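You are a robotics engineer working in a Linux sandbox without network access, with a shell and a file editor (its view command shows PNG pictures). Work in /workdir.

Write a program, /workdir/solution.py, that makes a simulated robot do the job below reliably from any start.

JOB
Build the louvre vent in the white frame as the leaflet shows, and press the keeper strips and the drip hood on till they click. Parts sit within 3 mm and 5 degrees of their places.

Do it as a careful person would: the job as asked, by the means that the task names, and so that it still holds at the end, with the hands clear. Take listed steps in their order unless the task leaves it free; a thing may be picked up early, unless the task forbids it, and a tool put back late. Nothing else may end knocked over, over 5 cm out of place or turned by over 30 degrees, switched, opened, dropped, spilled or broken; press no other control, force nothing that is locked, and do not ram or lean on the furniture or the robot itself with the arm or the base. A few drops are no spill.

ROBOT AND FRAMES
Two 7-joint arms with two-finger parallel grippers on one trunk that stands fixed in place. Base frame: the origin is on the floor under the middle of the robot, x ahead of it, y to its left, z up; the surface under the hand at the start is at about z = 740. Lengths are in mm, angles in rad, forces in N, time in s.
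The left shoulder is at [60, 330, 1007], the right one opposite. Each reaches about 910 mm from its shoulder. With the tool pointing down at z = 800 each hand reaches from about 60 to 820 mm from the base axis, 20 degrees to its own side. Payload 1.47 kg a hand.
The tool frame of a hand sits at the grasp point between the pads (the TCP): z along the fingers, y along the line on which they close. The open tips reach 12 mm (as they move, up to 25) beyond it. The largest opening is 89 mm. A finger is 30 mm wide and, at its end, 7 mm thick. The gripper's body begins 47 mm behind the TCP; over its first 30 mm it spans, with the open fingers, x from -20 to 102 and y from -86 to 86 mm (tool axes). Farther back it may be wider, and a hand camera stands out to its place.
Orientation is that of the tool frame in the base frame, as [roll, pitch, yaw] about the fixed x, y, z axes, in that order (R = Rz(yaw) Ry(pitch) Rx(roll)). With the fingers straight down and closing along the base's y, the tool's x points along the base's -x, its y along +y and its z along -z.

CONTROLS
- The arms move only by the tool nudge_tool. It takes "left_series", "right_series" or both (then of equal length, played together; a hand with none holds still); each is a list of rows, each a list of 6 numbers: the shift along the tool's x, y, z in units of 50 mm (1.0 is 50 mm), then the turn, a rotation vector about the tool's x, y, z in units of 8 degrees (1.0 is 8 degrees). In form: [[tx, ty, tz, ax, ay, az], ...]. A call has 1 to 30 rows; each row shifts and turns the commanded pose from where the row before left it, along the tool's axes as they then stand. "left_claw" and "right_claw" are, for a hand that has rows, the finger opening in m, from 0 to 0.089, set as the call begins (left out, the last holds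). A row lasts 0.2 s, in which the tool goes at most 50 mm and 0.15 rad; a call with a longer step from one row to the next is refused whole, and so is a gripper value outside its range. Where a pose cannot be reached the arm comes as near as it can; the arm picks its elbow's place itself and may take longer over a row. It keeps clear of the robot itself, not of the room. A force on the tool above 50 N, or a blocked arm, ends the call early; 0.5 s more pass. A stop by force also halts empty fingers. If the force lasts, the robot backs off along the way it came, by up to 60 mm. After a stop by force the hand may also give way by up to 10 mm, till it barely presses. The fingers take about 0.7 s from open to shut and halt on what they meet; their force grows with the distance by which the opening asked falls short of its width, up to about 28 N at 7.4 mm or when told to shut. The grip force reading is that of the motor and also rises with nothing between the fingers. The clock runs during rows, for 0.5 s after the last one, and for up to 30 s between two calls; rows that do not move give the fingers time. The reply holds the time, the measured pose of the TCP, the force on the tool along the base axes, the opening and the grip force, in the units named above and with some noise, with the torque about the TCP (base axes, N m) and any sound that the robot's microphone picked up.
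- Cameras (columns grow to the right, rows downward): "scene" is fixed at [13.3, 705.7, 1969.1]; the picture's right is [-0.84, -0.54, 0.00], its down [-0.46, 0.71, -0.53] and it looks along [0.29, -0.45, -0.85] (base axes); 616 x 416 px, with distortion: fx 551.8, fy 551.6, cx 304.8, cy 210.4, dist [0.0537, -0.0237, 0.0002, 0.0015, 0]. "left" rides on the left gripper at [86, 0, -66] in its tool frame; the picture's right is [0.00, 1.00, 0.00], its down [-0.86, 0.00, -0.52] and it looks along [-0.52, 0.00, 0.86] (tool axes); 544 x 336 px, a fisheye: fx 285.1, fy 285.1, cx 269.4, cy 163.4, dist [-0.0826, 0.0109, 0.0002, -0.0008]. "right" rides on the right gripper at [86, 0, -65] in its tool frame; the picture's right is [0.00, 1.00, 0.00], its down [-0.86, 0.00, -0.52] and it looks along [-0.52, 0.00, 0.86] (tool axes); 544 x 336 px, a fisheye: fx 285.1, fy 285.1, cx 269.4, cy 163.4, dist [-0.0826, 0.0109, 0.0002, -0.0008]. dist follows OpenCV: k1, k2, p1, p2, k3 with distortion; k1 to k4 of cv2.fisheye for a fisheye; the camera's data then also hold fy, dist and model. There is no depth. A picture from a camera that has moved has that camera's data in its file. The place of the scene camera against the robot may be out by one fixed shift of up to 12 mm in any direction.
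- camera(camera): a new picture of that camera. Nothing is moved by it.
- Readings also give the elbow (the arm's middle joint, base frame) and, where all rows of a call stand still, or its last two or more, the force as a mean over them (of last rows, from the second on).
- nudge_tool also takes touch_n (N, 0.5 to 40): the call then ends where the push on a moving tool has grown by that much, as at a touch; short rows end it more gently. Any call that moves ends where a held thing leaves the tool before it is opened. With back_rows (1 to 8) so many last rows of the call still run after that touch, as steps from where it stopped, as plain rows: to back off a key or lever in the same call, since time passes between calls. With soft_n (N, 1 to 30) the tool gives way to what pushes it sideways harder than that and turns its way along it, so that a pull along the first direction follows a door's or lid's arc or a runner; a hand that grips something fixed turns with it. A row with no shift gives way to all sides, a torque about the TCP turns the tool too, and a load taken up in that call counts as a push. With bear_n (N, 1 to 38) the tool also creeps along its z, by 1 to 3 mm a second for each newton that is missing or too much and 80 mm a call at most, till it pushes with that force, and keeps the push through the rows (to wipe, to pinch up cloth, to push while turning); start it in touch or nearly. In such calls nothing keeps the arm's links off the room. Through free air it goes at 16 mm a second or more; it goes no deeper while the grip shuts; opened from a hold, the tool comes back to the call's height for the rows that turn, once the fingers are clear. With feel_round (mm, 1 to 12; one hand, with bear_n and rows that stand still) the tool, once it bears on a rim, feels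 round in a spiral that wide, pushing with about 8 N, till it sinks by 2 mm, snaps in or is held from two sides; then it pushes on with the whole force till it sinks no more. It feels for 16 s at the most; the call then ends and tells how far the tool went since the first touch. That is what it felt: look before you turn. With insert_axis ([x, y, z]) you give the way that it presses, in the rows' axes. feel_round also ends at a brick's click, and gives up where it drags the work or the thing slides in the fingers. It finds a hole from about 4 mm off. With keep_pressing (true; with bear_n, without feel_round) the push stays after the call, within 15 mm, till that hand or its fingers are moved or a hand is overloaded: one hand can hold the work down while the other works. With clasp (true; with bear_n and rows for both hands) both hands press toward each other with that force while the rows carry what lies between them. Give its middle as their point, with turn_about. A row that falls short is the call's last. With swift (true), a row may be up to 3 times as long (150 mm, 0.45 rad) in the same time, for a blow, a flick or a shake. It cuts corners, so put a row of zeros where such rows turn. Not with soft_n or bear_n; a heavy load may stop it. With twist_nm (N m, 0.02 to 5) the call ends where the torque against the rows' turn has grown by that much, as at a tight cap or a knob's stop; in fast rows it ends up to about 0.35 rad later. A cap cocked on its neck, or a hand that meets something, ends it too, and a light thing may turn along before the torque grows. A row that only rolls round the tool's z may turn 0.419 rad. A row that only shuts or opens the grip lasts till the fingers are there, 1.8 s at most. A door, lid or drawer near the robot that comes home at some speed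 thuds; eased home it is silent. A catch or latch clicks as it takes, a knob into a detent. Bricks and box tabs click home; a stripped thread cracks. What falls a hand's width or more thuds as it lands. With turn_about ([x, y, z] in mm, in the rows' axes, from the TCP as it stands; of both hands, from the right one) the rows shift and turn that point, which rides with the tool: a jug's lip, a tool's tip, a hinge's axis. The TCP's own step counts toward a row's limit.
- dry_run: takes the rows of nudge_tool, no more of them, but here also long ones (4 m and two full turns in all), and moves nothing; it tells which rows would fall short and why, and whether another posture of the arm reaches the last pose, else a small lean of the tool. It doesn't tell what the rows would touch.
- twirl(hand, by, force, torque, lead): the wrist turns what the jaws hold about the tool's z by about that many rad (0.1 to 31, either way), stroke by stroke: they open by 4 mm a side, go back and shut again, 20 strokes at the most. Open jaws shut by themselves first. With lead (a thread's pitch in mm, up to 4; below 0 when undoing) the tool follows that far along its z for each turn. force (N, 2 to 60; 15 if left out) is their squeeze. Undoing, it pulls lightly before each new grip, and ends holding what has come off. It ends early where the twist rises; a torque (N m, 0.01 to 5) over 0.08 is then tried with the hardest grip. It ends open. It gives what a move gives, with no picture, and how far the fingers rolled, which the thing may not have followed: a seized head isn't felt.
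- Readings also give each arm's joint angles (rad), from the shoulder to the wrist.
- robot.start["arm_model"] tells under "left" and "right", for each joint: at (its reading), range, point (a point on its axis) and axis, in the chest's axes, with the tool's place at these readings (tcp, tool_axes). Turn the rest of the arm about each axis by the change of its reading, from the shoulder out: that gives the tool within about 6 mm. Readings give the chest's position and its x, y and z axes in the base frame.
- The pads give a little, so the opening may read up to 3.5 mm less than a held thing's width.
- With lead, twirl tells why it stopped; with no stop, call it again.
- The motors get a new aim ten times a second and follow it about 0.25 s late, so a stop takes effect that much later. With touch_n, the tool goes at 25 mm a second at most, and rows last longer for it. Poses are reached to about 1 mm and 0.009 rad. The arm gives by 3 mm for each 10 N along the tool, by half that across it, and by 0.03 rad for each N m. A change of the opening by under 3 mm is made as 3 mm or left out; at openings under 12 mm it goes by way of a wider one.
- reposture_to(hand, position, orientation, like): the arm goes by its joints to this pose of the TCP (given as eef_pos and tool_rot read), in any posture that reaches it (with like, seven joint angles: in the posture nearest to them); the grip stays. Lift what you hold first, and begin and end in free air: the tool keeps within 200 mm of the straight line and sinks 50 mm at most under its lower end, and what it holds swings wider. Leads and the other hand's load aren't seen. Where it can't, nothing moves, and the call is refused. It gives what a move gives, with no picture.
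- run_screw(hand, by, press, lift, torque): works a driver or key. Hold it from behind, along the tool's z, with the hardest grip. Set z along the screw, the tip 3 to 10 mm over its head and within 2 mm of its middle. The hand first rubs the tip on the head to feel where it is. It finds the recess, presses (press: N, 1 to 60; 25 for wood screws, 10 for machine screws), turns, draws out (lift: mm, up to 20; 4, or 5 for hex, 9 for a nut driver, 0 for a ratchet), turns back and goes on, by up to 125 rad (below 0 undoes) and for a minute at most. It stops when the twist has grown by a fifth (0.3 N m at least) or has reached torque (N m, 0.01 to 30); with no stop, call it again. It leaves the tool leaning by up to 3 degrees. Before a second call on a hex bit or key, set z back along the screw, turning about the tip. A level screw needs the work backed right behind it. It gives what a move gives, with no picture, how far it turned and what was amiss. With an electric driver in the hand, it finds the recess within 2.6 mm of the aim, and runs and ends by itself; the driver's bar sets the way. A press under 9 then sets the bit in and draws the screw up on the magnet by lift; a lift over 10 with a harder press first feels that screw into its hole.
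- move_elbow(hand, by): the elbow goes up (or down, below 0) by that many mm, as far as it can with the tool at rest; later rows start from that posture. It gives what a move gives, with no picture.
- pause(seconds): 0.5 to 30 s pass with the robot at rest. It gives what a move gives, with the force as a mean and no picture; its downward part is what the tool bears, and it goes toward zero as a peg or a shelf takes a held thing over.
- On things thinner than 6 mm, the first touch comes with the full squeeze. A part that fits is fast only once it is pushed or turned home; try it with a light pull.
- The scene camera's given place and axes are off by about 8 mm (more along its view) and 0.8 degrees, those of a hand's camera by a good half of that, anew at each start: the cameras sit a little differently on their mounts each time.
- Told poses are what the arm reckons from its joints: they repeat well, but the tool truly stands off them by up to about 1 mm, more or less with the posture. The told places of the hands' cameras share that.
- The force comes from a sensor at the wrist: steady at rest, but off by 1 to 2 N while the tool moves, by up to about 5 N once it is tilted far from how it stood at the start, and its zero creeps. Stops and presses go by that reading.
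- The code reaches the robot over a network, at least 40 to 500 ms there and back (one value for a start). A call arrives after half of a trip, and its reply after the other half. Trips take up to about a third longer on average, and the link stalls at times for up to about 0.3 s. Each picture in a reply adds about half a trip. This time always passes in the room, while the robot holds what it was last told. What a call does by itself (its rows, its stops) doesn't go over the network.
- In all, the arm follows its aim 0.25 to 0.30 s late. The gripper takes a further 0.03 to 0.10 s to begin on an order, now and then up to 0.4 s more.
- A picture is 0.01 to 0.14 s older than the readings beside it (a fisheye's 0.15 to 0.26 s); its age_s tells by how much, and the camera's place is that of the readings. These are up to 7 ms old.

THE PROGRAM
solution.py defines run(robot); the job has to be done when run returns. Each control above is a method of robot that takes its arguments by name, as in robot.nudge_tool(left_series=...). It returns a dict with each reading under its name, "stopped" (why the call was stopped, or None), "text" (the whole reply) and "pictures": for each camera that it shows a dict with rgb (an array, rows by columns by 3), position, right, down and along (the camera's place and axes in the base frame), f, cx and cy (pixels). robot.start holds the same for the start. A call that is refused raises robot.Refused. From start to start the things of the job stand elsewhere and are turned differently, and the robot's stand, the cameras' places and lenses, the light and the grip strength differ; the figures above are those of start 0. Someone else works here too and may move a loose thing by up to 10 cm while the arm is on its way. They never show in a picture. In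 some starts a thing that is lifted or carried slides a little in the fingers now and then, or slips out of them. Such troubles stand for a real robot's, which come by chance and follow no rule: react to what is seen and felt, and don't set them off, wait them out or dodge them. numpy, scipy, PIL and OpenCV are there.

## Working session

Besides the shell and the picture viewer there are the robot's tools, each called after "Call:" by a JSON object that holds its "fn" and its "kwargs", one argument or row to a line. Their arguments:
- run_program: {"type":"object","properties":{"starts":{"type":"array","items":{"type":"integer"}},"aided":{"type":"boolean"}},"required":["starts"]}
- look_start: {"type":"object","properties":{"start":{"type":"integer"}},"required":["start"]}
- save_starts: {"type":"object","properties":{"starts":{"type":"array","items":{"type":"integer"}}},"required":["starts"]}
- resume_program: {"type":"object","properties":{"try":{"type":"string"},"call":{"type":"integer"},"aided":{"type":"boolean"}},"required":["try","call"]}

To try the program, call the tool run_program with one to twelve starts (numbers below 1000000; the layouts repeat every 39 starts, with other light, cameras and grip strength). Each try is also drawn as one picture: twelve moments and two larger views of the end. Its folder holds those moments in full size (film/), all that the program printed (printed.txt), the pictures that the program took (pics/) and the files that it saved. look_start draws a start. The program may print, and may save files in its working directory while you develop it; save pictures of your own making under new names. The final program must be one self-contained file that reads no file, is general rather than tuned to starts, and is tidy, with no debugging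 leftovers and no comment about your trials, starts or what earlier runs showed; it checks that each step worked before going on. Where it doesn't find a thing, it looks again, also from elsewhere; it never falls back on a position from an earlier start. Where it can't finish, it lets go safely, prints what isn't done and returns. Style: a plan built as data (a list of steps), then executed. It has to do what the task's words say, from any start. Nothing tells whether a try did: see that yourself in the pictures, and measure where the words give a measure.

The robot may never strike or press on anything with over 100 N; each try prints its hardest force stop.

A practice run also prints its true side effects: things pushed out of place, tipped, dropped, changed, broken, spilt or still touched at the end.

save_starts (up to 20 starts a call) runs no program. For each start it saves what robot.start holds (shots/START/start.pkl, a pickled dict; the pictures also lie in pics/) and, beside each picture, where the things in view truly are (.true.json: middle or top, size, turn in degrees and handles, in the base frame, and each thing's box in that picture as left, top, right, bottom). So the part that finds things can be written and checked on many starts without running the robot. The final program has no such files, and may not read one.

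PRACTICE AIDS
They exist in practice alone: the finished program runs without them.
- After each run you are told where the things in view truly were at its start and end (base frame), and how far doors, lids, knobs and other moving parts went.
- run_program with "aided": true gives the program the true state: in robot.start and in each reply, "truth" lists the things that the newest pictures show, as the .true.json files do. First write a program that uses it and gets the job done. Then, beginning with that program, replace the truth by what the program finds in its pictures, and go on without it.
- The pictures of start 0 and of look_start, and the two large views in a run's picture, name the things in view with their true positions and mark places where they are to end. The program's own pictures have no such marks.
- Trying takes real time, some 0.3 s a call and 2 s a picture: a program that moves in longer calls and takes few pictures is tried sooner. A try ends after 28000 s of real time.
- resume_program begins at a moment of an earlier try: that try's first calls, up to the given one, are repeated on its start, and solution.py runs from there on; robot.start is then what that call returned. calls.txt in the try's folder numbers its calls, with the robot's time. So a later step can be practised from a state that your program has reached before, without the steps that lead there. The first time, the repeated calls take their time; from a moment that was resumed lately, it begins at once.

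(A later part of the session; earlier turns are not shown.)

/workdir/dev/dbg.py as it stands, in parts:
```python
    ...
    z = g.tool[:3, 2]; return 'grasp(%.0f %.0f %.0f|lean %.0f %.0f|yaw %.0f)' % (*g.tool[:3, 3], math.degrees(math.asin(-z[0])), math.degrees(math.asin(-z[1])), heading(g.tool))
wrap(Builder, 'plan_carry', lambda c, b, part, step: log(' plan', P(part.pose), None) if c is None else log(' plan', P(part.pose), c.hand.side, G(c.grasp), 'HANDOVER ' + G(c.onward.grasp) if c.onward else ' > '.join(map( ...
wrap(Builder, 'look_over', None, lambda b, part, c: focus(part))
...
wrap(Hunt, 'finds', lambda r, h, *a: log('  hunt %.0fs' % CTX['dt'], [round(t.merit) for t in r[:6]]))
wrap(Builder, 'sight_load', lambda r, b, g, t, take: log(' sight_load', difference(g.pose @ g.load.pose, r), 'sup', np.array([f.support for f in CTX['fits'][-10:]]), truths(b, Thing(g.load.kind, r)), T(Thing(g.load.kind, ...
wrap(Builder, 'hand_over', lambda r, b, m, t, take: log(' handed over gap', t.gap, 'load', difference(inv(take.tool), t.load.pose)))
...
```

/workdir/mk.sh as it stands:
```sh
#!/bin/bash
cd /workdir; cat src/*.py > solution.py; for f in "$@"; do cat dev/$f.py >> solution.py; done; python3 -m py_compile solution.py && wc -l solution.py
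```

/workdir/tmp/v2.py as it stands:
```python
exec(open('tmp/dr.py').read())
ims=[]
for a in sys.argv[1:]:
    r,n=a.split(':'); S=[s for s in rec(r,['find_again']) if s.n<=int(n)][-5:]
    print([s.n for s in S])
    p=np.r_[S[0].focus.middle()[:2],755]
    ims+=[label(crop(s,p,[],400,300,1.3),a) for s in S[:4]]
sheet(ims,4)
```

```bash
cd /workdir && sed -i "s/'HANDOVER ' + G(c.onward.grasp) if c.onward else/'w%.0f' % c.grasp.width, 'HANDOVER ' + G(c.onward.grasp) if c.onward else/" dev/dbg.py && sed -i "s/np.array(\[f.support for f in CTX\['fits'\]\[-10:\]\]), truths/np.array([f.support for f in CTX['fits'][-2:]]), truths/" dev/dbg.py && ./mk.sh dbg falls
```

```text
1969 solution.py
```

Call:
{"fn": "run_program", "kwargs": {
  "starts": [4,9,1,6,24,29,30,7],
  "aided": true
}}

```text
start 4: the program ran to its end; ended at 1562 s after 721 calls; force stops 0; side effects: none; picture: runs/049_start4/film.png
truly, at the start (base frame, mm): insect screen middle [453.0, -289.0, 748.0], turned -91.0 degrees; black slat comb middle [481.0, -126.0, 767.0], turned -90.0 degrees; black slat comb middle [344.0, 114.0, 763.0], turned -179.0 degrees; louvre slat middle [381.0, 305.0, 764.0], turned -90.0 degrees; louvre slat middle [411.0, 305.0, 764.0], turned -90.0 degrees; louvre slat middle [441.0, 305.0, 764.0], turned -90.0 degrees; louvre slat middle [471.0, 305.0, 764.0], turned -90.0 degrees; louvre slat middle [501.0, 305.0, 764.0], turned -90.0 degrees; louvre slat middle [531.0, 305.0, 764.0], turned -90.0 degrees; louvre slat middle [561.0, 305.0, 764.0], turned -90.0 degrees; white keeper strip middle [615.0, 315.0, 746.0], turned 4.0 degrees; white keeper strip middle [821.0, 305.0, 746.0], turned -144.0 degrees; drip hood middle [645.0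, -194.0, 747.0], turned -91.0 degrees; label middle [529.0, 565.0, 815.0], turned -90.0 degrees; label feeder middle [567.0, 565.0, 777.0], turned -90.0 degrees; leaflet middle [843.0, -69.0, 873.0], turned -91.0 degrees
truly, at the end (base frame, mm): insect screen middle [516.0, 36.0, 761.0], turned 90.0 degrees; black slat comb middle [517.0, -53.0, 776.0], turned -90.0 degrees; black slat comb middle [517.0, 124.0, 776.0], turned -90.0 degrees; louvre slat middle [493.0, 34.0, 779.0], turned 90.0 degrees; louvre slat middle [547.0, 35.0, 779.0], turned 90.0 degrees; louvre slat middle [601.0, 35.0, 779.0], turned 90.0 degrees; louvre slat middle [520.0, 35.0, 779.0], turned -90.0 degrees; louvre slat middle [574.0, 35.0, 779.0], turned -90.0 degrees; louvre slat middle [531.0, 305.0, 764.0], turned -90.0 degrees; louvre slat middle [594.0, 359.0, 741.0], turned -90.0 degrees; white keeper strip middle [631.0, 319.0, 746.0], turned 0.0 degrees; white keeper strip middle [821.0, 305.0, 746.0], turned -144.0 degrees; drip hood middle [645.0, -194.0, 747.0], turned -91.0 degrees; label middle [529.0, 565.0, 815.0], turned -90.0 degrees; mailer right inner wall middle [471.0, 697.0, 741.0], turned to 0.0 degrees (shut 90.0, open 0.0); label feeder middle [567.0, 565.0, 777.0], turned -90.0 degrees
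truly, parts that move: mailer right inner wall turns from 90 (shut) to 0 (open) degrees: 0 at the start, 0 to 0 on the way, 0 at the end
Stopped: the part is not in the fingers. Not done: slide slat 6 into its slots; start the last slat in its slots by the near wall and let it slide home; press a keeper strip onto the left comb; press a keeper strip onto the right comb; press the drip hood onto the far wall

start 9: the program ran to its end; ended at 1615 s after 870 calls; force stops 0; side effects: none; picture: runs/049_start9/film.png
truly, at the start (base frame, mm): insect screen middle [487.0, -405.0, 748.0], turned -148.0 degrees; black slat comb middle [706.0, 92.0, 763.0], turned -177.0 degrees; black slat comb middle [481.0, -228.0, 767.0], turned -90.0 degrees; louvre slat middle [381.0, 255.0, 764.0], turned -90.0 degrees; louvre slat middle [411.0, 255.0, 764.0], turned -90.0 degrees; louvre slat middle [441.0, 255.0, 764.0], turned -90.0 degrees; louvre slat middle [471.0, 255.0, 764.0], turned -90.0 degrees; louvre slat middle [501.0, 255.0, 764.0], turned -90.0 degrees; louvre slat middle [531.0, 255.0, 764.0], turned -90.0 degrees; louvre slat middle [561.0, 255.0, 764.0], turned -90.0 degrees; white keeper strip middle [610.0, 272.0, 746.0], turned -6.0 degrees; white keeper strip middle [666.0, 329.0, 746.0], turned -179.0 degrees; drip hood middle [804.0, -321.0, 747.0], turned -141.0 degrees; label middle [529.0, 515.0, 815.0], turned -90.0 degrees
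truly, at the end (base frame, mm): insect screen middle [517.0, -14.0, 761.0], turned 90.0 degrees; black slat comb middle [517.0, 73.0, 776.0], turned -90.0 degrees; black slat comb middle [516.0, -104.0, 776.0], turned -90.0 degrees; louvre slat middle [547.0, -16.0, 779.0], turned 90.0 degrees; louvre slat middle [601.0, -15.0, 779.0], turned -90.0 degrees; louvre slat middle [493.0, -14.0, 779.0], turned -90.0 degrees; louvre slat middle [574.0, -16.0, 779.0], turned -90.0 degrees; louvre slat middle [520.0, -15.0, 779.0], turned 90.0 degrees; louvre slat middle [466.0, -16.0, 779.0], turned 90.0 degrees; louvre slat middle [439.0, -15.0, 779.0], turned -90.0 degrees; white keeper strip middle [517.0, 73.0, 803.0], turned 90.0 degrees; white keeper strip middle [516.0, -104.0, 803.0], turned -90.0 degrees; drip hood middle [632.0, -15.0, 796.0], turned -90.0 degrees; label middle [529.0, 515.0, 815.0], turned -90.0 degrees; mailer right front ear middle [387.0, 720.0, 741.0], turned to -0.0 degrees (shut 90.0, open 0.0); mailer right inner wall middle [471.0, 647.0, 741.0], turned to 0.0 degrees (shut 90.0, open 0.0)
truly, parts that move: mailer right front ear turns from 90 (shut) to 0 (open) degrees: -0 at the start, -0 to -0 on the way, -0 at the end; mailer right inner wall turns from 90 (shut) to 0 (open) degrees: 0 at the start, 0 to 0 on the way, 0 at the end; mailer right wall top turns from 90 (shut) to 0 (open) degrees: 0 at the start, 0 to 0 on the way, 0 at the end
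The louvre vent is built.

start 1: the program ran to its end; ended at 1569 s after 695 calls; force stops 0; side effects: none; picture: runs/049_start1/film.png
truly, at the start (base frame, mm): insect screen middle [520.0, -265.0, 748.0], turned 67.0 degrees; black slat comb middle [531.0, -26.0, 767.0], turned -90.0 degrees; black slat comb middle [531.0, -78.0, 767.0], turned -90.0 degrees; louvre slat middle [431.0, 405.0, 764.0], turned -90.0 degrees; louvre slat middle [461.0, 405.0, 764.0], turned -90.0 degrees; louvre slat middle [491.0, 405.0, 764.0], turned -90.0 degrees; louvre slat middle [521.0, 405.0, 764.0], turned -90.0 degrees; louvre slat middle [551.0, 405.0, 764.0], turned -90.0 degrees; louvre slat middle [581.0, 405.0, 764.0], turned -90.0 degrees; louvre slat middle [611.0, 405.0, 764.0], turned -90.0 degrees; white keeper strip middle [660.0, 409.0, 746.0], turned 6.0 degrees; white keeper strip middle [767.0, 430.0, 746.0], turned -23.0 degrees; drip hood middle [746.0, -222.0, 747.0], turned 14.0 degrees; label middle [579.0, 665.0, 815.0], turned -90.0 degrees
truly, at the end (base frame, mm): insect screen middle [567.0, 134.0, 761.0], turned 90.0 degrees; black slat comb middle [443.0, -46.0, 757.0], turned 0.0 degrees; black slat comb middle [566.0, 223.0, 777.0], turned -90.0 degrees; louvre slat middle [431.0, 405.0, 764.0], turned -90.0 degrees; louvre slat middle [461.0, 405.0, 764.0], turned -90.0 degrees; louvre slat middle [491.0, 405.0, 764.0], turned -90.0 degrees; louvre slat middle [521.0, 405.0, 764.0], turned -90.0 degrees; louvre slat middle [551.0, 405.0, 764.0], turned -90.0 degrees; louvre slat middle [581.0, 405.0, 764.0], turned -90.0 degrees; louvre slat middle [611.0, 405.0, 764.0], turned -90.0 degrees; white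 keeper strip middle [660.0, 409.0, 746.0], turned 6.0 degrees; white keeper strip middle [767.0, 430.0, 746.0], turned -23.0 degrees; drip hood middle [746.0, -222.0, 747.0], turned 14.0 degrees; label middle [579.0, 665.0, 815.0], turned -90.0 degrees
truly, parts that move: mailer right inner wall turns from 90 (shut) to 0 (open) degrees: 0 at the start, 0 to 0 on the way, 0 at the end
Stopped: the part is not in the fingers. Not done: stand a comb along the right wall; slide slat 1 into its slots; slide slat 2 into its slots; slide slat 3 into its slots; slide slat 4 into its slots; slide slat 5 into its slots; slide slat 6 into its slots; start the last slat in its slots by the near wall and let it slide home; press a keeper strip onto the left comb; press a keeper strip onto the right comb; press the drip hood onto the far wall

start 6: the program ran to its end; ended at 1754 s after 823 calls; force stops 0; side effects: none; picture: runs/049_start6/film.png
truly, at the start (base frame, mm): insect screen middle [439.0, -287.0, 748.0], turned 32.0 degrees; black slat comb middle [526.0, -51.0, 763.0], turned 93.0 degrees; black slat comb middle [481.0, -128.0, 767.0], turned -90.0 degrees; louvre slat middle [381.0, 355.0, 764.0], turned -90.0 degrees; louvre slat middle [411.0, 355.0, 764.0], turned -90.0 degrees; louvre slat middle [441.0, 355.0, 764.0], turned -90.0 degrees; louvre slat middle [471.0, 355.0, 764.0], turned -90.0 degrees; louvre slat middle [501.0, 355.0, 764.0], turned -90.0 degrees; louvre slat middle [531.0, 355.0, 764.0], turned -90.0 degrees; louvre slat middle [561.0, 355.0, 764.0], turned -90.0 degrees; white keeper strip middle [614.0, 413.0, 746.0], turned 4.0 degrees; white keeper strip middle [767.0, 414.0, 746.0], turned -165.0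 degrees; drip hood middle [714.0, -279.0, 747.0], turned 141.0 degrees; leaflet middle [841.0, 23.0, 873.0], turned -104.0 degrees
truly, at the end (base frame, mm): insect screen middle [517.0, 86.0, 761.0], turned -90.0 degrees; black slat comb middle [515.0, -4.0, 776.0], turned -90.0 degrees; black slat comb middle [516.0, 173.0, 776.0], turned -90.0 degrees; louvre slat middle [438.0, 86.0, 779.0], turned 90.0 degrees; louvre slat middle [546.0, 85.0, 779.0], turned -90.0 degrees; louvre slat middle [600.0, 84.0, 779.0], turned 90.0 degrees; louvre slat middle [573.0, 85.0, 779.0], turned 90.0 degrees; louvre slat middle [492.0, 85.0, 779.0], turned 90.0 degrees; louvre slat middle [519.0, 85.0, 779.0], turned 90.0 degrees; louvre slat middle [465.0, 85.0, 779.0], turned -90.0 degrees; white keeper strip middle [515.0, -4.0, 803.0], turned 90.0 degrees; white keeper strip middle [516.0, 173.0, 803.0], turned 90.0 degrees; drip hood middle [632.0, 85.0, 796.0], turned -90.0 degrees; label middle [529.0, 615.0, 815.0], turned -90.0 degrees; label feeder middle [567.0, 615.0, 777.0], turned -90.0 degrees; mailer right inner wall middle [471.0, 747.0, 741.0], turned to 0.0 degrees (shut 90.0, open 0.0)
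truly, parts that move: mailer right inner wall turns from 90 (shut) to 0 (open) degrees: 0 at the start, 0 to 0 on the way, 0 at the end; mailer right front ear turns from 90 (shut) to 0 (open) degrees: -0 at the start, -0 to -0 on the way, -0 at the end
The louvre vent is built.

start 24: the program ran to its end; ended at 1848 s after 911 calls; force stops 0; side effects: none; picture: runs/049_start24/film.png
truly, at the start (base frame, mm): insect screen middle [417.0, -359.0, 748.0], turned -58.0 degrees; black slat comb middle [426.0, -102.0, 763.0], turned -88.0 degrees; black slat comb middle [431.0, -178.0, 767.0], turned -90.0 degrees; louvre slat middle [331.0, 305.0, 764.0], turned -90.0 degrees; louvre slat middle [361.0, 305.0, 764.0], turned -90.0 degrees; louvre slat middle [391.0, 305.0, 764.0], turned -90.0 degrees; louvre slat middle [421.0, 305.0, 764.0], turned -90.0 degrees; louvre slat middle [451.0, 305.0, 764.0], turned -90.0 degrees; louvre slat middle [481.0, 305.0, 764.0], turned -90.0 degrees; louvre slat middle [511.0, 305.0, 764.0], turned -90.0 degrees; white keeper strip middle [635.0, 392.0, 746.0], turned 56.0 degrees; white keeper strip middle [644.0, 182.0, 746.0], turned -6.0 degrees; drip hood middle [700.0, -240.0, 747.0], turned 7.0 degrees; label middle [479.0, 565.0, 815.0], turned -90.0 degrees
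truly, at the end (base frame, mm): insect screen middle [467.0, 35.0, 761.0], turned 90.0 degrees; black slat comb middle [467.0, 123.0, 776.0], turned -90.0 degrees; black slat comb middle [467.0, -53.0, 776.0], turned -90.0 degrees; louvre slat middle [443.0, 35.0, 779.0], turned 90.0 degrees; louvre slat middle [524.0, 35.0, 779.0], turned 90.0 degrees; louvre slat middle [551.0, 34.0, 779.0], turned 90.0 degrees; louvre slat middle [470.0, 35.0, 779.0], turned 90.0 degrees; louvre slat middle [497.0, 34.0, 779.0], turned -90.0 degrees; louvre slat middle [416.0, 34.0, 779.0], turned -90.0 degrees; louvre slat middle [389.0, 35.0, 779.0], turned -90.0 degrees; white keeper strip middle [413.0, -96.0, 792.0], turned 32.0 degrees; white keeper strip middle [467.0, 123.0, 803.0], turned 90.0 degrees; drip hood middle [700.0, -240.0, 747.0], turned 7.0 degrees; label middle [479.0, 565.0, 815.0], turned -90.0 degrees; label feeder middle [517.0, 565.0, 777.0], turned -90.0 degrees; mailer right inner wall middle [421.0, 697.0, 741.0], turned to 0.0 degrees (shut 90.0, open 0.0)
truly, parts that move: mailer right inner wall turns from 90 (shut) to 0 (open) degrees: 0 at the start, 0 to 0 on the way, 0 at the end; mailer right front ear turns from 90 (shut) to 0 (open) degrees: -0 at the start, -0 to -0 on the way, -0 at the end; mailer right lid wing turns from 90 (shut) to 0 (open) degrees: 0 at the start, 0 to 0 on the way, 0 at the end
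Stopped: no keeper strip is to be found within reach. Not done: press a keeper strip onto the right comb; press the drip hood onto the far wall

start 29: the program ran to its end; ended at 1389 s after 774 calls; force stops 1, the hardest at 50 N; side effects: none; picture: runs/049_start29/film.png
truly, at the start (base frame, mm): insect screen middle [724.0, -432.0, 748.0], turned -72.0 degrees; black slat comb middle [400.0, -44.0, 763.0], turned 168.0 degrees; black slat comb middle [460.0, -314.0, 763.0], turned 26.0 degrees; louvre slat middle [431.0, 205.0, 764.0], turned -90.0 degrees; louvre slat middle [461.0, 205.0, 764.0], turned -90.0 degrees; louvre slat middle [491.0, 205.0, 764.0], turned -90.0 degrees; louvre slat middle [521.0, 205.0, 764.0], turned -90.0 degrees; louvre slat middle [551.0, 205.0, 764.0], turned -90.0 degrees; louvre slat middle [581.0, 205.0, 764.0], turned -90.0 degrees; louvre slat middle [611.0, 205.0, 764.0], turned -90.0 degrees; white keeper strip middle [697.0, 227.0, 746.0], turned 18.0 degrees; white keeper strip middle [732.0, -10.0, 746.0], turned 178.0 degrees; drip hood middle [704.0, -227.0, 747.0], turned 60.0 degrees
truly, at the end (base frame, mm): insect screen middle [567.0, -65.0, 761.0], turned 90.0 degrees; black slat comb middle [567.0, 23.0, 776.0], turned -90.0 degrees; black slat comb middle [566.0, -154.0, 776.0], turned -90.0 degrees; louvre slat middle [488.0, -66.0, 779.0], turned -90.0 degrees; louvre slat middle [650.0, -65.0, 779.0], turned -90.0 degrees; louvre slat middle [623.0, -66.0, 779.0], turned 90.0 degrees; louvre slat middle [569.0, -65.0, 779.0], turned 90.0 degrees; louvre slat middle [596.0, -65.0, 779.0], turned 90.0 degrees; louvre slat middle [542.0, -65.0, 779.0], turned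 90.0 degrees; louvre slat middle [515.0, -65.0, 779.0], turned 90.0 degrees; white keeper strip middle [566.0, -154.0, 803.0], turned 90.0 degrees; white keeper strip middle [567.0, 23.0, 803.0], turned -90.0 degrees; drip hood middle [682.0, -65.0, 796.0], turned -90.0 degrees; mailer right front ear middle [437.0, 670.0, 741.0], turned to -0.0 degrees (shut 90.0, open 0.0); label middle [579.0, 465.0, 815.0], turned -90.0 degrees; mailer right inner wall middle [521.0, 597.0, 741.0], turned to 0.0 degrees (shut 90.0, open 0.0)
truly, parts that move: mailer right front ear turns from 90 (shut) to 0 (open) degrees: -0 at the start, -0 to -0 on the way, -0 at the end; mailer right inner wall turns from 90 (shut) to 0 (open) degrees: 0 at the start, 0 to 0 on the way, 0 at the end; mailer right wall top turns from 90 (shut) to 0 (open) degrees: 0 at the start, 0 to 0 on the way, 0 at the end
The louvre vent is built.

start 30: the program ran to its end; ended at 1516 s after 831 calls; force stops 0; side effects: none; picture: runs/049_start30/film.png
truly, at the start (base frame, mm): insect screen middle [556.0, -429.0, 748.0], turned 137.0 degrees; black slat comb middle [769.0, -168.0, 763.0], turned -6.0 degrees; black slat comb middle [581.0, -278.0, 767.0], turned -90.0 degrees; louvre slat middle [481.0, 205.0, 764.0], turned -90.0 degrees; louvre slat middle [511.0, 205.0, 764.0], turned -90.0 degrees; louvre slat middle [541.0, 205.0, 764.0], turned -90.0 degrees; louvre slat middle [571.0, 205.0, 764.0], turned -90.0 degrees; louvre slat middle [601.0, 205.0, 764.0], turned -90.0 degrees; louvre slat middle [631.0, 205.0, 764.0], turned -90.0 degrees; louvre slat middle [661.0, 205.0, 764.0], turned -90.0 degrees; white keeper strip middle [716.0, 261.0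, 746.0], turned 4.0 degrees; white keeper strip middle [785.0, 207.0, 746.0], turned -2.0 degrees; drip hood middle [747.0, -384.0, 747.0], turned 109.0 degrees; mailer right front ear middle [487.0, 670.0, 741.0], turned to -0.0 degrees (shut 90.0, open 0.0); label middle [629.0, 465.0, 815.0], turned -90.0 degrees; mailer right inner wall middle [571.0, 597.0, 741.0], turned to 0.0 degrees (shut 90.0, open 0.0)
truly, at the end (base frame, mm): insect screen middle [617.0, -65.0, 761.0], turned 90.0 degrees; black slat comb middle [617.0, 23.0, 776.0], turned -90.0 degrees; black slat comb middle [617.0, -154.0, 776.0], turned -90.0 degrees; louvre slat middle [701.0, -66.0, 779.0], turned 90.0 degrees; louvre slat middle [674.0, -66.0, 779.0], turned 90.0 degrees; louvre slat middle [539.0, -66.0, 779.0], turned 90.0 degrees; louvre slat middle [620.0, -66.0, 779.0], turned 90.0 degrees; louvre slat middle [647.0, -65.0, 779.0], turned 90.0 degrees; louvre slat middle [593.0, -65.0, 779.0], turned 90.0 degrees; louvre slat middle [566.0, -66.0, 779.0], turned -90.0 degrees; white keeper strip middle [617.0, 23.0, 803.0], turned 90.0 degrees; white keeper strip middle [617.0, -154.0, 803.0], turned 90.0 degrees; drip hood middle [732.0, -65.0, 796.0], turned -90.0 degrees; mailer right front ear middle [487.0, 670.0, 741.0], turned to -0.0 degrees (shut 90.0, open 0.0); label middle [629.0, 465.0, 815.0], turned -90.0 degrees; mailer right inner wall middle [571.0, 597.0, 741.0], turned to 0.0 degrees (shut 90.0, open 0.0)
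truly, parts that move: mailer right front ear turns from 90 (shut) to 0 (open) degrees: -0 at the start, -0 to -0 on the way, -0 at the end; mailer right inner wall turns from 90 (shut) to 0 (open) degrees: 0 at the start, 0 to 0 on the way, 0 at the end; mailer right outer wall turns from 90 (shut) to 0 (open) degrees: 0 at the start, 0 to 0 on the way, 0 at the end
The louvre vent is built.

start 7: the program ran to its end; ended at 2136 s after 1416 calls; force stops 0; side effects: none; picture: runs/049_start7/film.png
truly, at the start (base frame, mm): insect screen middle [677.0, -447.0, 748.0], turned 13.0 degrees; black slat comb middle [581.0, -176.0, 767.0], turned -90.0 degrees; black slat comb middle [581.0, -228.0, 767.0], turned -90.0 degrees; louvre slat middle [481.0, 255.0, 764.0], turned -90.0 degrees; louvre slat middle [511.0, 255.0, 764.0], turned -90.0 degrees; louvre slat middle [541.0, 255.0, 764.0], turned -90.0 degrees; louvre slat middle [571.0, 255.0, 764.0], turned -90.0 degrees; louvre slat middle [601.0, 255.0, 764.0], turned -90.0 degrees; louvre slat middle [631.0, 255.0, 764.0], turned -90.0 degrees; louvre slat middle [661.0, 255.0, 764.0], turned -90.0 degrees; white keeper strip middle [716.0, 249.0, 746.0], turned -5.0 degrees; white keeper strip middle [869.0, 326.0, 746.0], turned 118.0 degrees; drip hood middle [867.0, -238.0, 747.0], turned 179.0 degrees
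truly, at the end (base frame, mm): 
truly, parts that move: mailer right front ear turns from 90 (shut) to 0 (open) degrees: -0 at the start, -0 to -0 on the way, -0 at the end; mailer right inner wall turns from 90 (shut) to 0 (open) degrees: 0 at the start, 0 to 0 on the way, 0 at the end; mailer right wall top turns from 90 (shut) to 0 (open) degrees: 0 at the start, 0 to 0 on the way, 0 at the end
Stopped: the keeper strip does not go in. Not done: press a keeper strip onto the right comb; press the drip hood onto the far wall
```

```bash
cd /workdir; for s in 4 1; do echo "#### $s"; grep -n "DROP\|find_again\|TROUBLE\|HANDOVER\|plan.*None\|STOP\|stroke 0 N.* w0\|w0\|sight_load\|handed" runs/049_start$s/log.txt | cut -c1-200 | tail -42; done
```

```text
#### 4
24:128     STOP stopped (right hand): the held thing left the tool; the commanded pose is now the measured one
25:128    TROUBLE in swing_to the right hand was stopped: stopped (right hand): the held thing left the tool; the commanded pose is now the measured one
30:145  find_again True screen [ 518.1 -212.5  761.2] tilt 10 pitch -0 astray True merit 2.00  true [517.0, -212.0, 761.0] tilt 9
52:222 DROP comb (482.4 -123.2 808.7|0.8) f 0.02 roll 20
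53:222    TROUBLE in attempt dropped
59:240  find_again True comb [ 494.9 -102.   760.9] tilt 92 pitch -0 astray True merit 2.00  true [494.0, -102.0, 761.0] tilt 94
60:240  plan (496.6 -125.3 761.7|4.2) left grasp(-63 -20 23|lean -0 -90|yaw 180) w47 HANDOVER grasp(0 0 54|lean 0 -0|yaw -0) 4.5s
62:258  sight_load [-0.86 -1.06  0.82 -1.54 -0.24 -0.23] sup [0.3  0.78]  true [421.0, -2.0, 1014.0] tilt 85 comb [ 421.3   -2.4 1013.5] tilt 85 pitch 64
64:264  handed over gap 12.0 load [-0.57  0.   -0.48 -0.   -0.21  0.  ]
75:302 DROP slat (441.5 304.3 814.3|90.1) f 0.00 roll 40
76:302    TROUBLE in attempt dropped
80:320  find_again True slat [435.2 303.8 758.8] tilt 90 pitch 0 astray True merit 2.00  true [437.0, 304.0, 759.0] tilt 90
81:320  plan (416.2 304.0 758.8|89.3) right grasp(7 -0 27|lean -15 0|yaw -0) w0 (433.8 181.8 758.0|89.3) > (434.9 274.8 758.0|89.3) 11.4s
86:342  find_again True slat [437.3 335.5 757.6] tilt 96 pitch -0 astray True merit 2.00  true [439.0, 335.0, 759.0] tilt 90
87:342  plan (456.2 335.2 759.5|88.9) left grasp(81 -24 19|lean -15 -75|yaw 165) w38 HANDOVER grasp(0 0 43|lean -0 -0|yaw 180) 5.0s
89:359  sight_load [-1.22 -1.11  1.43  7.89 -1.51  0.22] sup [0.23 0.6 ]  true [469.0, -2.0, 952.0] tilt 48 slat [469.8  -4.  952.7] tilt 50 pitch 42
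91:365  handed over gap 2.8 load [-0.03  0.    0.45  0.   -0.03  0.  ]
129:507 DROP slat (558.5 287.5 807.6|91.3) f 0.07 roll -40
130:507    TROUBLE in attempt dropped
134:525  find_again True slat [594.9 287.9 750.3] tilt 70 pitch -2 astray True merit 2.00  true [594.0, 288.0, 749.0] tilt 109
135:525  plan (577.0 288.3 743.8|-90.9) left grasp(78 -28 19|lean 30 -60|yaw -150) w38 HANDOVER grasp(0 0 43|lean 0 -0|yaw -0) 6.2s
136:531    TROUBLE in pick_up the part is not in the fingers
141:550  find_again True slat [595.4 288.4 750.5] tilt 64 pitch -1 astray True merit 2.00  true [594.0, 288.0, 748.0] tilt 111
142:550  plan (578.4 287.7 742.1|-87.6) left grasp(7 -0 27|lean -15 0|yaw -0) w0 (600.5 166.5 746.5|92.4) > (596.6 259.4 746.5|92.4) 16.3s
147:574  find_again True slat [595.1 308.3 742.8] tilt 86 pitch -0 astray True merit 2.00  true [593.0, 308.0, 741.0] tilt 90
148:574  plan (614.1 308.2 741.7|-90.3) left grasp(0 0 24|lean 0 -0|yaw -0) w0 (594.5 186.3 741.7|89.7) > (594.8 239.3 741.7|89.7) 12.9s
152:598  find_again True slat [594.  357.5 752.9] tilt 59 pitch 0 astray True merit 2.00  true [594.0, 359.0, 741.0] tilt 90
153:598  plan (577.7 357.6 743.1|-90.4) left grasp(-84 -15 28|lean 15 -56|yaw -167) w34 HANDOVER grasp(23 -0 46|lean 15 -0|yaw -0) 2.2s
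154:603    TROUBLE in pick_up the part is not in the fingers
158:621  find_again True slat [595.3 359.4 741.3] tilt 90 pitch 0 astray True merit 2.00  true [594.0, 359.0, 741.0] tilt 90
159:621  plan (614.3 359.3 741.3|-90.1) left grasp(-78 24 19|lean 0 90|yaw -0) w38 HANDOVER grasp(0 0 43|lean 0 -0|yaw -0) 5.2s
160:626    TROUBLE in close_on something keeps the hand from the slat
165:643  find_again True slat [629.3 320.7 767.7] tilt 30 pitch 0 astray True merit 2.00  true [594.0, 359.0, 741.0] tilt 90
167:649    TROUBLE in pick_up the part is not in the fingers
171:667  find_again True slat [595.3 359.3 741.3] tilt 90 pitch 0 astray True merit 2.00  true [594.0, 359.0, 741.0] tilt 90
172:667  plan (614.3 359.4 741.3|-89.9) left grasp(-78 24 19|lean 0 90|yaw -0) w38 HANDOVER grasp(0 0 43|lean 0 -0|yaw -0) 4.9s
173:672    TROUBLE in close_on something keeps the hand from the slat
178:689  find_again True slat [629.6 321.5 768.1] tilt 29 pitch 0 astray True merit 2.00  true [594.0, 359.0, 741.0] tilt 90
180:695    TROUBLE in pick_up the part is not in the fingers
184:713  find_again True slat [592.7 350.9 758.8] tilt 90 pitch 0 astray True merit 2.00  true [594.0, 359.0, 741.0] tilt 90
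185:713  plan (611.7 350.7 758.8|-90.4) left grasp(-55 21 19|lean -0 90|yaw -180) w38 HANDOVER grasp(0 0 43|lean 0 -0|yaw -0) 5.1s
186:718    TROUBLE in pick_up the part is not in the fingers
#### 1
23:127 DROP comb (536.7 -3.9 816.7|-2.5) f 0.14 roll -20
24:127    TROUBLE in attempt dropped
28:145  find_again True comb [534.6 -45.8 761.7] tilt 90 pitch -0 astray True merit 2.00  true [534.0, -46.0, 762.0] tilt 90
29:145  plan (534.4 -22.4 761.5|0.4) right grasp(0 0 24|lean -0 -0|yaw 180) w0 (669.1 -44.9 758.6|-179.6) > (576.1 -45.5 758.6|-179.6) 13.4s
34:168  find_again False comb [534.6 -45.8 761.7] tilt 90 pitch -0 astray True merit 2.00  true [531.0, -78.0, 767.0] tilt 0
49:256  find_again False comb [ 678.1 -603.   767.2] tilt 0 pitch 0 astray True merit 2.00  true [443.0, -46.0, 757.0] tilt 90
52:262  find_again False comb [ 945.9 -589.   767.2] tilt 0 pitch 0 astray True merit 2.00  true [443.0, -46.0, 757.0] tilt 90
53:262    TROUBLE in approach no comb is to be found within reach
59:306  find_again False comb [ 945.4 -588.3  767.2] tilt 0 pitch 0 astray True merit 2.00  true [443.0, -46.0, 757.0] tilt 90
62:321  find_again False comb [ 801.1 -578.4  767.2] tilt 0 pitch 0 astray True merit 2.00  true [443.0, -46.0, 757.0] tilt 90
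63:321    TROUBLE in approach no comb is to be found within reach
68:374  find_again False comb [ 723.3 -622.   767.2] tilt 0 pitch 0 astray True merit 2.00  true [443.0, -46.0, 757.0] tilt 90
71:389  find_again False comb [ 710.  -557.3  767.2] tilt 0 pitch 0 astray True merit 2.00  true [443.0, -46.0, 757.0] tilt 90
72:389    TROUBLE in approach no comb is to be found within reach
77:442  find_again False comb [ 722.6 -620.4  767.2] tilt 0 pitch 0 astray True merit 2.00  true [443.0, -46.0, 757.0] tilt 90
80:448  find_again False comb [ 945.4 -589.1  767.2] tilt 0 pitch 0 astray True merit 2.00  true [443.0, -46.0, 757.0] tilt 90
81:448    TROUBLE in approach no comb is to be found within reach
86:492  find_again False comb [ 946.5 -589.2  767.2] tilt 0 pitch 0 astray True merit 2.00  true [443.0, -46.0, 757.0] tilt 90
89:507  find_again False comb [ 798.3 -583.3  767.2] tilt 0 pitch 0 astray True merit 2.00  true [443.0, -46.0, 757.0] tilt 90
90:507    TROUBLE in approach no comb is to be found within reach
95:560  find_again False comb [ 720.8 -618.   767.2] tilt 0 pitch 0 astray True merit 2.00  true [443.0, -46.0, 757.0] tilt 90
98:575  find_again False comb [ 797.5 -568.   767.2] tilt 0 pitch 0 astray True merit 2.00  true [443.0, -46.0, 757.0] tilt 90
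99:575    TROUBLE in approach no comb is to be found within reach
104:628  find_again False comb [ 722.4 -619.9  767.2] tilt 0 pitch 0 astray True merit 2.00  true [443.0, -46.0, 757.0] tilt 90
107:634  find_again False comb [ 944.7 -586.8  767.2] tilt 0 pitch 0 astray True merit 2.00  true [443.0, -46.0, 757.0] tilt 90
108:634    TROUBLE in approach no comb is to be found within reach
114:687  find_again True comb [ 629.1 -528.9  800.8] tilt 164 pitch -1 astray True merit 2.00  true [443.0, -46.0, 757.0] tilt 90
115:687  plan (628.4 -535.4 823.3|176.2) right grasp(0 0 -11|lean -0 0|yaw -180) w12 HANDOVER grasp(0 0 54|lean -0 -0|yaw 180) 3.8s
116:692    TROUBLE in pick_up the part is not in the fingers
```

```bash
cd /workdir && sed -n 26,48p runs/049_start1/log.txt | cut -c1-220; sed -n 160,166p runs/049_start4/log.txt | cut -c1-220; sed -n 620,632p runs/049_start4/calls.txt | cut -c1-250; python3 tmp/v2.py 049_start1:145 049_start1:168 049_start4:598 049_start4:643 2>&1 | tail -3
```

```text
145 search comb 5 2.6s 0.17(525.0 -66.0 743.8|0.2) 0.17(514.2 -27.2 743.8|-178.4)
145   hunt 9s [492, 489, 458, 441, 263, 256]
145  find_again True comb [534.6 -45.8 761.7] tilt 90 pitch -0 astray True merit 2.00  true [534.0, -46.0, 762.0] tilt 90
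145  plan (534.4 -22.4 761.5|0.4) right grasp(0 0 24|lean -0 -0|yaw 180) w0 (669.1 -44.9 758.6|-179.6) > (576.1 -45.5 758.6|-179.6) 13.4s
151   stroke 0 N short -11.4 [41.5  -3.05 23.43]
160     other posture [ 0.31  0.05  0.15  2.2   0.32  0.62 -0.83] [ 0.2   0.05  0.26  2.21  0.32  0.61 -0.82]
168 search comb 5 3.2s 0.10(470.0 -89.2 743.8|-0.1) 0.09(314.4 19.0 743.8|-89.3)
168   hunt 10s []
168  find_again False comb [534.6 -45.8 761.7] tilt 90 pitch -0 astray True merit 2.00  true [531.0, -78.0, 767.0] tilt 0
168  plan (531.4 -78.1 743.8|0.2) left grasp(0 0 54|lean 0 -0|yaw -0) w12 lean 0 1.0s
172  confirm True [-0.23  0.39  0.   -0.  ] sup [0.79 0.79 0.5  0.39 0.38 0.38 0.38] 0.78 321
180  picked gap 12.0 grip 27.5
183  measure load [ 1.15  0.1   1.03 -0.16 -0.16 -0.13] sup [0.5  0.6  0.48] gap 12.0
188    at [ 1.38 -0.03 42.85] F [2.5 0.2 0.9] M [  30. -100.  -50.]
190    at [ 1.17  0.07 23.56] F [ 3.8 -0.   0.8] M [ 10. -40. -10.]
192    at [1.27 0.67 1.17] F [ 3.2 -0.   1.1] M [ 30. -10. -20.]
192  lead_in -> None [1.27 0.67 1.17] F [ 4.1 -0.3  0.5]
200   stroke 0 N short 0.4 [ 2.   0.  46.9]
200 == stand a comb along the right wall t 420.9
203     other posture [ 0.29  0.09  0.05  1.97 -0.07  1.14  2.46] [ 0.18  0.1   0.16  1.97 -0.08  1.14  2.48]
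240 search comb 12 7.1s 0.31(678.1 -603.0 743.8|-80.3) 0.27(945.9 -589.0 743.8|126.0) 0.23(789.0 -625.8 743.8|107.5)
256 search comb 5 1.2s 0.13(424.5 -471.5 743.8|-90.3) 0.12(413.1 -397.4 739.8|-97.1)
256   hunt 12s []
626    TROUBLE in close_on something keeps the hand from the slat
626 == slide slat 6 into its slots t 1365.5
632     other posture [ 0.71  0.01 -0.86  2.24  0.38  0.65 -0.96] [ 0.57  0.01 -0.72  2.24  0.38  0.64 -0.95]
643 search slat 5 1.2s 0.52(531.2 304.9 744.8|90.0) 0.29(365.3 195.3 744.8|90.0)
643   hunt 5s [133, 122, 105, 105, 95, 95]
643  find_again True slat [629.3 320.7 767.7] tilt 30 pitch 0 astray True merit 2.00  true [594.0, 359.0, 741.0] tilt 90
643  plan (638.7 320.7 751.2|90.2) left grasp(0 0 43|lean 0 -0|yaw -0) w3 lean 0 0.8s
620 1340.0 s pause
621 1340.3 s camera
622 1353.5 s nudge_tool
623 1359.7 s reposture_to
624 1361.1 s nudge_tool
625 1364.2 s nudge_tool
626 1365.5 s nudge_tool
627 1367.3 s nudge_tool
628 1368.7 s nudge_tool
629 1370.8 s reposture_to
630 1372.2 s pause
631 1372.6 s camera
632 1375.4 s reposture_to
[156, 159, 162, 165, 168]
[585, 588, 591, 594, 598]
[631, 634, 637, 640, 643]
```

View /workdir/tmp/a.png

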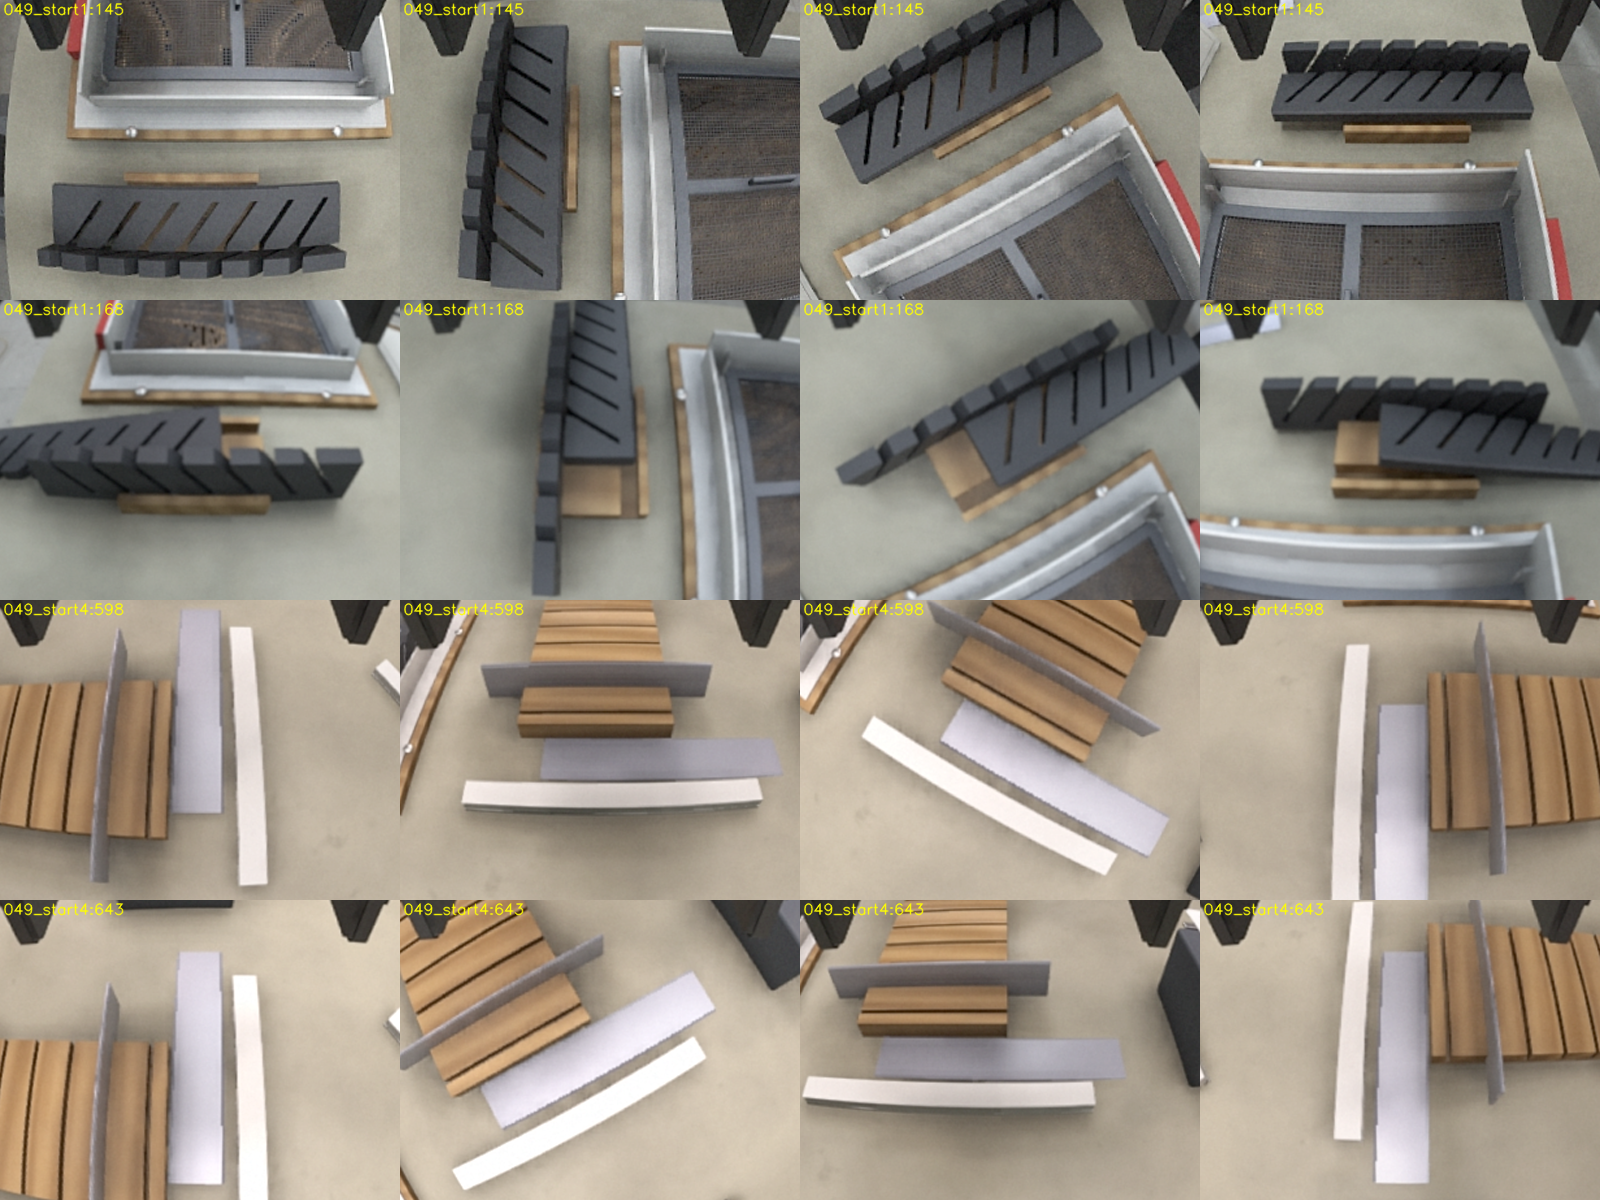

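```bash
cd /workdir && for s in 24 7; do echo "#### $s"; awk '/press a keeper strip onto the left/{f=1} f' runs/049_start$s/log.txt | grep -v "other posture\|route\|search\|hunt" | cut -c1-190 | head -48; done; echo "#### 29"; grep -n -B8 -A6 "passed its limit" runs/049_start29/log.txt | cut -c1-200 | head -30
```

```text
#### 24
510 == press a keeper strip onto the left comb t 1018.0
510  plan (635.2 391.6 739.8|146.0) left grasp(0 0 28|lean 0 -0|yaw -0) w19 lean 0 1.5s
515  confirm True [-0.11 -0.09  0.    0.  ] sup [0.92 0.47 0.92 0.47 0.51 0.92 0.92] 0.91 173
523  picked gap 18.9 grip 28.2
525 DROP keeper strip (635.7 391.7 811.5|146.0) f 0.00 roll -20
525    TROUBLE in attempt dropped
526 == press a keeper strip onto the left comb t 1045.8
543  find_again True keeper strip [612.6 358.  746. ] tilt 180 pitch 0 astray True merit 2.00  true [613.0, 358.0, 746.0] tilt 180
543  plan (612.6 358.0 752.2|-34.0) left grasp(0 0 -16|lean 0 0|yaw 0) w19 HANDOVER grasp(50 -0 28|lean 0 -0|yaw -0) 7.8s
551  picked gap 18.9 grip 27.6
561  sight_load [ 0.4   0.18 -0.11 -1.08  0.09 -0.06] sup [0.47 0.88]  true [380.0, 7.0, 1006.0] tilt 84 keeper strip [ 379.7    6.5 1006.2] tilt 84 pitch -43
565    both hold: F [ 1.2 -0.3 -1.6] [ 0.2 -0.2  1.7] M [ 0.23 -0.02  0.22] [ 0.27 -0.04 -0.02] gaps 19.2 18.9
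567  handed over gap 19.2 load [ 0.37 -0.   -0.15  0.    0.01  0.  ]
567    TROUBLE in swing_to the left hand finds no free way
567    TROUBLE in swing_to the left hand finds no free way
570 == press a keeper strip onto the left comb t 1144.6
570    TROUBLE in swing_to the left hand finds no free way
570    TROUBLE in swing_to the left hand finds no free way
570    TROUBLE in swing_to the left hand finds no free way
570    TROUBLE in swing_to the left hand finds no free way
570    TROUBLE in swing_to the left hand finds no free way
570  find_again False keeper strip [380.2   5.3 865.1] tilt 84 pitch -43 astray True merit 2.00  true [373.0, 6.0, 856.0] tilt 81
570  plan (643.9 181.3 739.8|83.6) left grasp(0 0 28|lean -0 -0|yaw 180) w19 lean 0 2.2s
572     heard: thud F [ 0.9  0.4 -1. ]
577  confirm True [-0.22  0.11  0.   -0.  ] sup [0.9  0.49 0.9  0.49 0.38 0.89 0.89] 0.94 173
585  picked gap 18.9 grip 28.0
592    at [-0.9   0.54  1.6 ] F [ 0.4 -0.2  3.3] M [  0. -30. -10.]
594     heard: snap F [-5.5  1.8 15.5]
595    bear [  0   0 -22] 3 [[-4, 2, 13], [-6, 2, 16], [0, 0, 1]]
595  lead_in -> None [-0.28  0.54  0.3 ] F [ 0.1 -0.1  0.8]
603   stroke 0 N short 0.3 [ 0.   0.  12.4]
603 == press a keeper strip onto the right comb t 1204.2
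644    TROUBLE in approach no keeper strip is to be found within reach
644 == press a keeper strip onto the right comb t 1287.3
682    TROUBLE in approach no keeper strip is to be found within reach
682 == press a keeper strip onto the right comb t 1367.2
720    TROUBLE in approach no keeper strip is to be found within reach
720 == press a keeper strip onto the right comb t 1445.7
758    TROUBLE in approach no keeper strip is to be found within reach
758 == press a keeper strip onto the right comb t 1525.2
796    TROUBLE in approach no keeper strip is to be found within reach
796 == press a keeper strip onto the right comb t 1605.1
834    TROUBLE in approach no keeper strip is to be found within reach
834 == press a keeper strip onto the right comb t 1684.8
872    TROUBLE in approach no keeper strip is to be found within reach
872 == press a keeper strip onto the right comb t 1764.5
910    TROUBLE in approach no keeper strip is to be found within reach
911 end: cpu 148 wall 966
#### 7
564 == press a keeper strip onto the left comb t 971.3
564  plan (714.9 248.4 739.7|85.4) left grasp(0 0 28|lean 0 -0|yaw -0) w19 lean 0 1.7s
569  confirm True [ 0.16 -0.67  0.   -0.  ] sup [0.92 0.49 0.92 0.49 0.37 0.92 0.91] 0.93 173
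577  picked gap 18.8 grip 27.9
583    at [-0.12  0.22  1.52] F [ 0.2 -0.7  1.3] M [ 90. -20. -10.]
587     heard: snap F [-3.   1.9 17.4]
588    bear [  0   0 -22] 5 [[-4, 2, 14], [-2, 1, 16], [-3, 2, 17], [0, 0, 1]]
588  lead_in -> None [-0.38  0.02  0.42] F [ 0.1 -0.2  1.3]
596   stroke 0 N short 0.1 [ 0.   0.  12.4]
596 == press a keeper strip onto the right comb t 1019.4
596  plan (868.2 326.0 739.7|28.2) left grasp(-7 0 31|lean -45 0|yaw -0) w19 lean 0 0.4s
602  confirm True [ 0.61  0.41  0.   -0.  ] sup [0.93 0.45 0.93 0.45 0.31 0.93 0.93] 0.91 173
611  picked gap 18.8 grip 27.7
613 DROP keeper strip (868.0 326.5 832.0|28.0) f 0.00 roll -40
613    TROUBLE in attempt dropped
614 == press a keeper strip onto the right comb t 1044.4
619  find_again True keeper strip [881.3 303.7 745.9] tilt 0 pitch 0 astray False merit 0.82  true [882.0, 305.0, 746.0] tilt 180
619  plan (881.3 303.7 739.7|29.0) left grasp(-7 0 31|lean -45 0|yaw -0) w19 lean 0 0.3s
622  confirm True [0.79 0.2  0.   0.  ] sup [0.86 0.48 0.69 0.28 0.73 0.51 0.5 ] 0.87 173
631  picked gap 18.8 grip 27.9
639    at [-0.39 -0.31  3.45] F [-0.3 -0.   0.7] M [  0. -40. -20.]
645    bear [  0   0 -22] 6 [[-2, 1, 14], [-1, 1, 16], [-3, 2, 18], [1, -1, 0]]
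645  lead_in -> -39.99999394988524 [-0.72 -0.31  3.44] F [ 0.7 -0.7  0.3]
653    at [ 0.21 -0.22  3.25] F [-0.5 -0.1  0.7] M [-10. -50.  20.]
660    bear [  0   0 -22] 7 [[-2, 1, 15], [-1, 0, 17], [-2, 1, 19], [0, -1, 1]]
660  lead_in -> -50.005492489310654 [-0.02 -0.12  3.16] F [ 0.5 -0.8  0.6]
667    at [-0.02 -0.97  3.36] F [-0.1  0.4  3.4] M [ -80. -100.  -70.]
674    bear [  0   0 -22] 7 [[-2, 1, 17], [0, 0, 18], [-1, 0, 19], [0, 0, 4]]
674  lead_in -> -100.04398529034597 [ 0.24 -1.12  3.27] F [-0.5  0.1  3.9]
682    at [-0.23  0.06  3.07] F [-0.2 -0.3  0.9] M [  0. -10.   0.]
689    bear [  0   0 -22] 7 [[-1, 1, 16], [0, 1, 18], [-1, 1, 19], [1, -1, 1]]
689  lead_in -> -9.99999848747131 [-0.66  0.16  3.17] F [ 0.9 -0.7  0.8]
697    at [ 0.2  -0.47  2.9 ] F [-0.2 -0.2  0.7] M [  0. -30.   0.]
705    bear [  0   0 -22] 8 [[-1, 1, 17], [0, 0, 18], [-1, 0, 19], [1, -1, 0]]
705  lead_in -> -29.999995462413928 [0.4  0.45 2.99] F [ 0.6 -0.6  0.4]
713    at [ 0.21 -0.63  2.94] F [-0.6 -0.1  0.6] M [  20. -130.   10.]
720    bear [  0   0 -22] 7 [[-1, 1, 15], [-2, 2, 18], [-1, 1, 19], [1, -1, 0]]
720  lead_in -> -129.9889802332188 [ 0.11 -0.72  2.84] F [ 0.8 -1.  -0.1]
722    TROUBLE in build_in the keeper strip does not go in
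727 == press a keeper strip onto the right comb t 1196.3
727  plan (881.9 304.3 739.7|29.0) left grasp(-7 0 31|lean -45 0|yaw -0) w19 lean 0 0.3s
732  confirm True [-4.56 -1.39  0.   -0.18] sup [0.81 0.46 0.81 0.4  0.68 0.45 0.4 ] 0.81 173
741  picked gap 18.8 grip 28.2
749    at [ 0.26 -1.07  3.8 ] F [-0.2  0.1  1.1] M [-10.  -0. -10.]
757    bear [  0   0 -22] 8 [[-2, 1, 17], [0, 0, 18], [-1, 1, 19], [1, 0, 1]]
757  lead_in -> -0.005500051954110708 [-0.23 -0.29  3.58] F [ 0.7 -0.3  0.6]
765    at [ 0.34 -0.35  3.47] F [ 0.1 -0.2  0.7] M [ 10. -30.  20.]
773    bear [  0   0 -22] 8 [[0, 1, 17], [-1, 1, 19], [-1, 0, 20], [0, -1, 0]]
#### 29
43-192    TROUBLE in attempt dropped
44-193 == stand a comb along the right wall t 353.4
45-198     other posture [-0.09  0.06 -0.05  2.11  0.16  1.09  0.83] [-0.24  0.06  0.1   2.1   0.15  1.09  0.84]
46-209 search comb 5 2.5s 0.12(372.9 -317.2 743.5|3.9) 0.11(377.8 -331.2 743.5|-176.6)
47-209   hunt 10s [693, 693, 600, 599, 598, 596]
48-209  find_again True comb [ 376.6 -335.4  745.5] tilt 90 pitch -0 astray True merit 2.00  true [377.0, -335.0, 746.0] tilt 90
49-209  plan (375.0 -312.0 745.5|-176.1) right grasp(57 -0 57|lean 15 -0|yaw -0) w12 lean 0 0.3s
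50-211     other posture [-0.56 -0.06  0.09  2.28  0.45  1.68 -0.04] [-0.37 -0.07 -0.1   2.28  0.45  1.68 -0.03]
51:213     STOP stopped in row 7 (right hand): the force on the tool passed its limit at 50 N (the readings are from after the stop); the commanded pose is now the measured one
52:213    TROUBLE in pick_up the right hand was stopped: stopped in row 7 (right hand): the force on the tool passed its limit at 50 N (the readings are from after the stop); the commanded pose is now
53-213 == stand a comb along the right wall t 398.0
54-231 search comb 5 1.7s 0.10(344.4 -397.5 743.5|89.9)
55-231   hunt 11s [758, 757, 633, 631, 406, 406]
56-231  find_again True comb [ 376.6 -335.1  745.5] tilt 90 pitch 0 astray True merit 2.00  true [377.0, -335.0, 746.0] tilt 90
57-231  plan (375.0 -311.7 745.5|-176.0) right grasp(57 -0 57|lean 15 -0|yaw -0) w12 lean 0 0.3s
58-240  picked gap 12.1 grip 28.3
```

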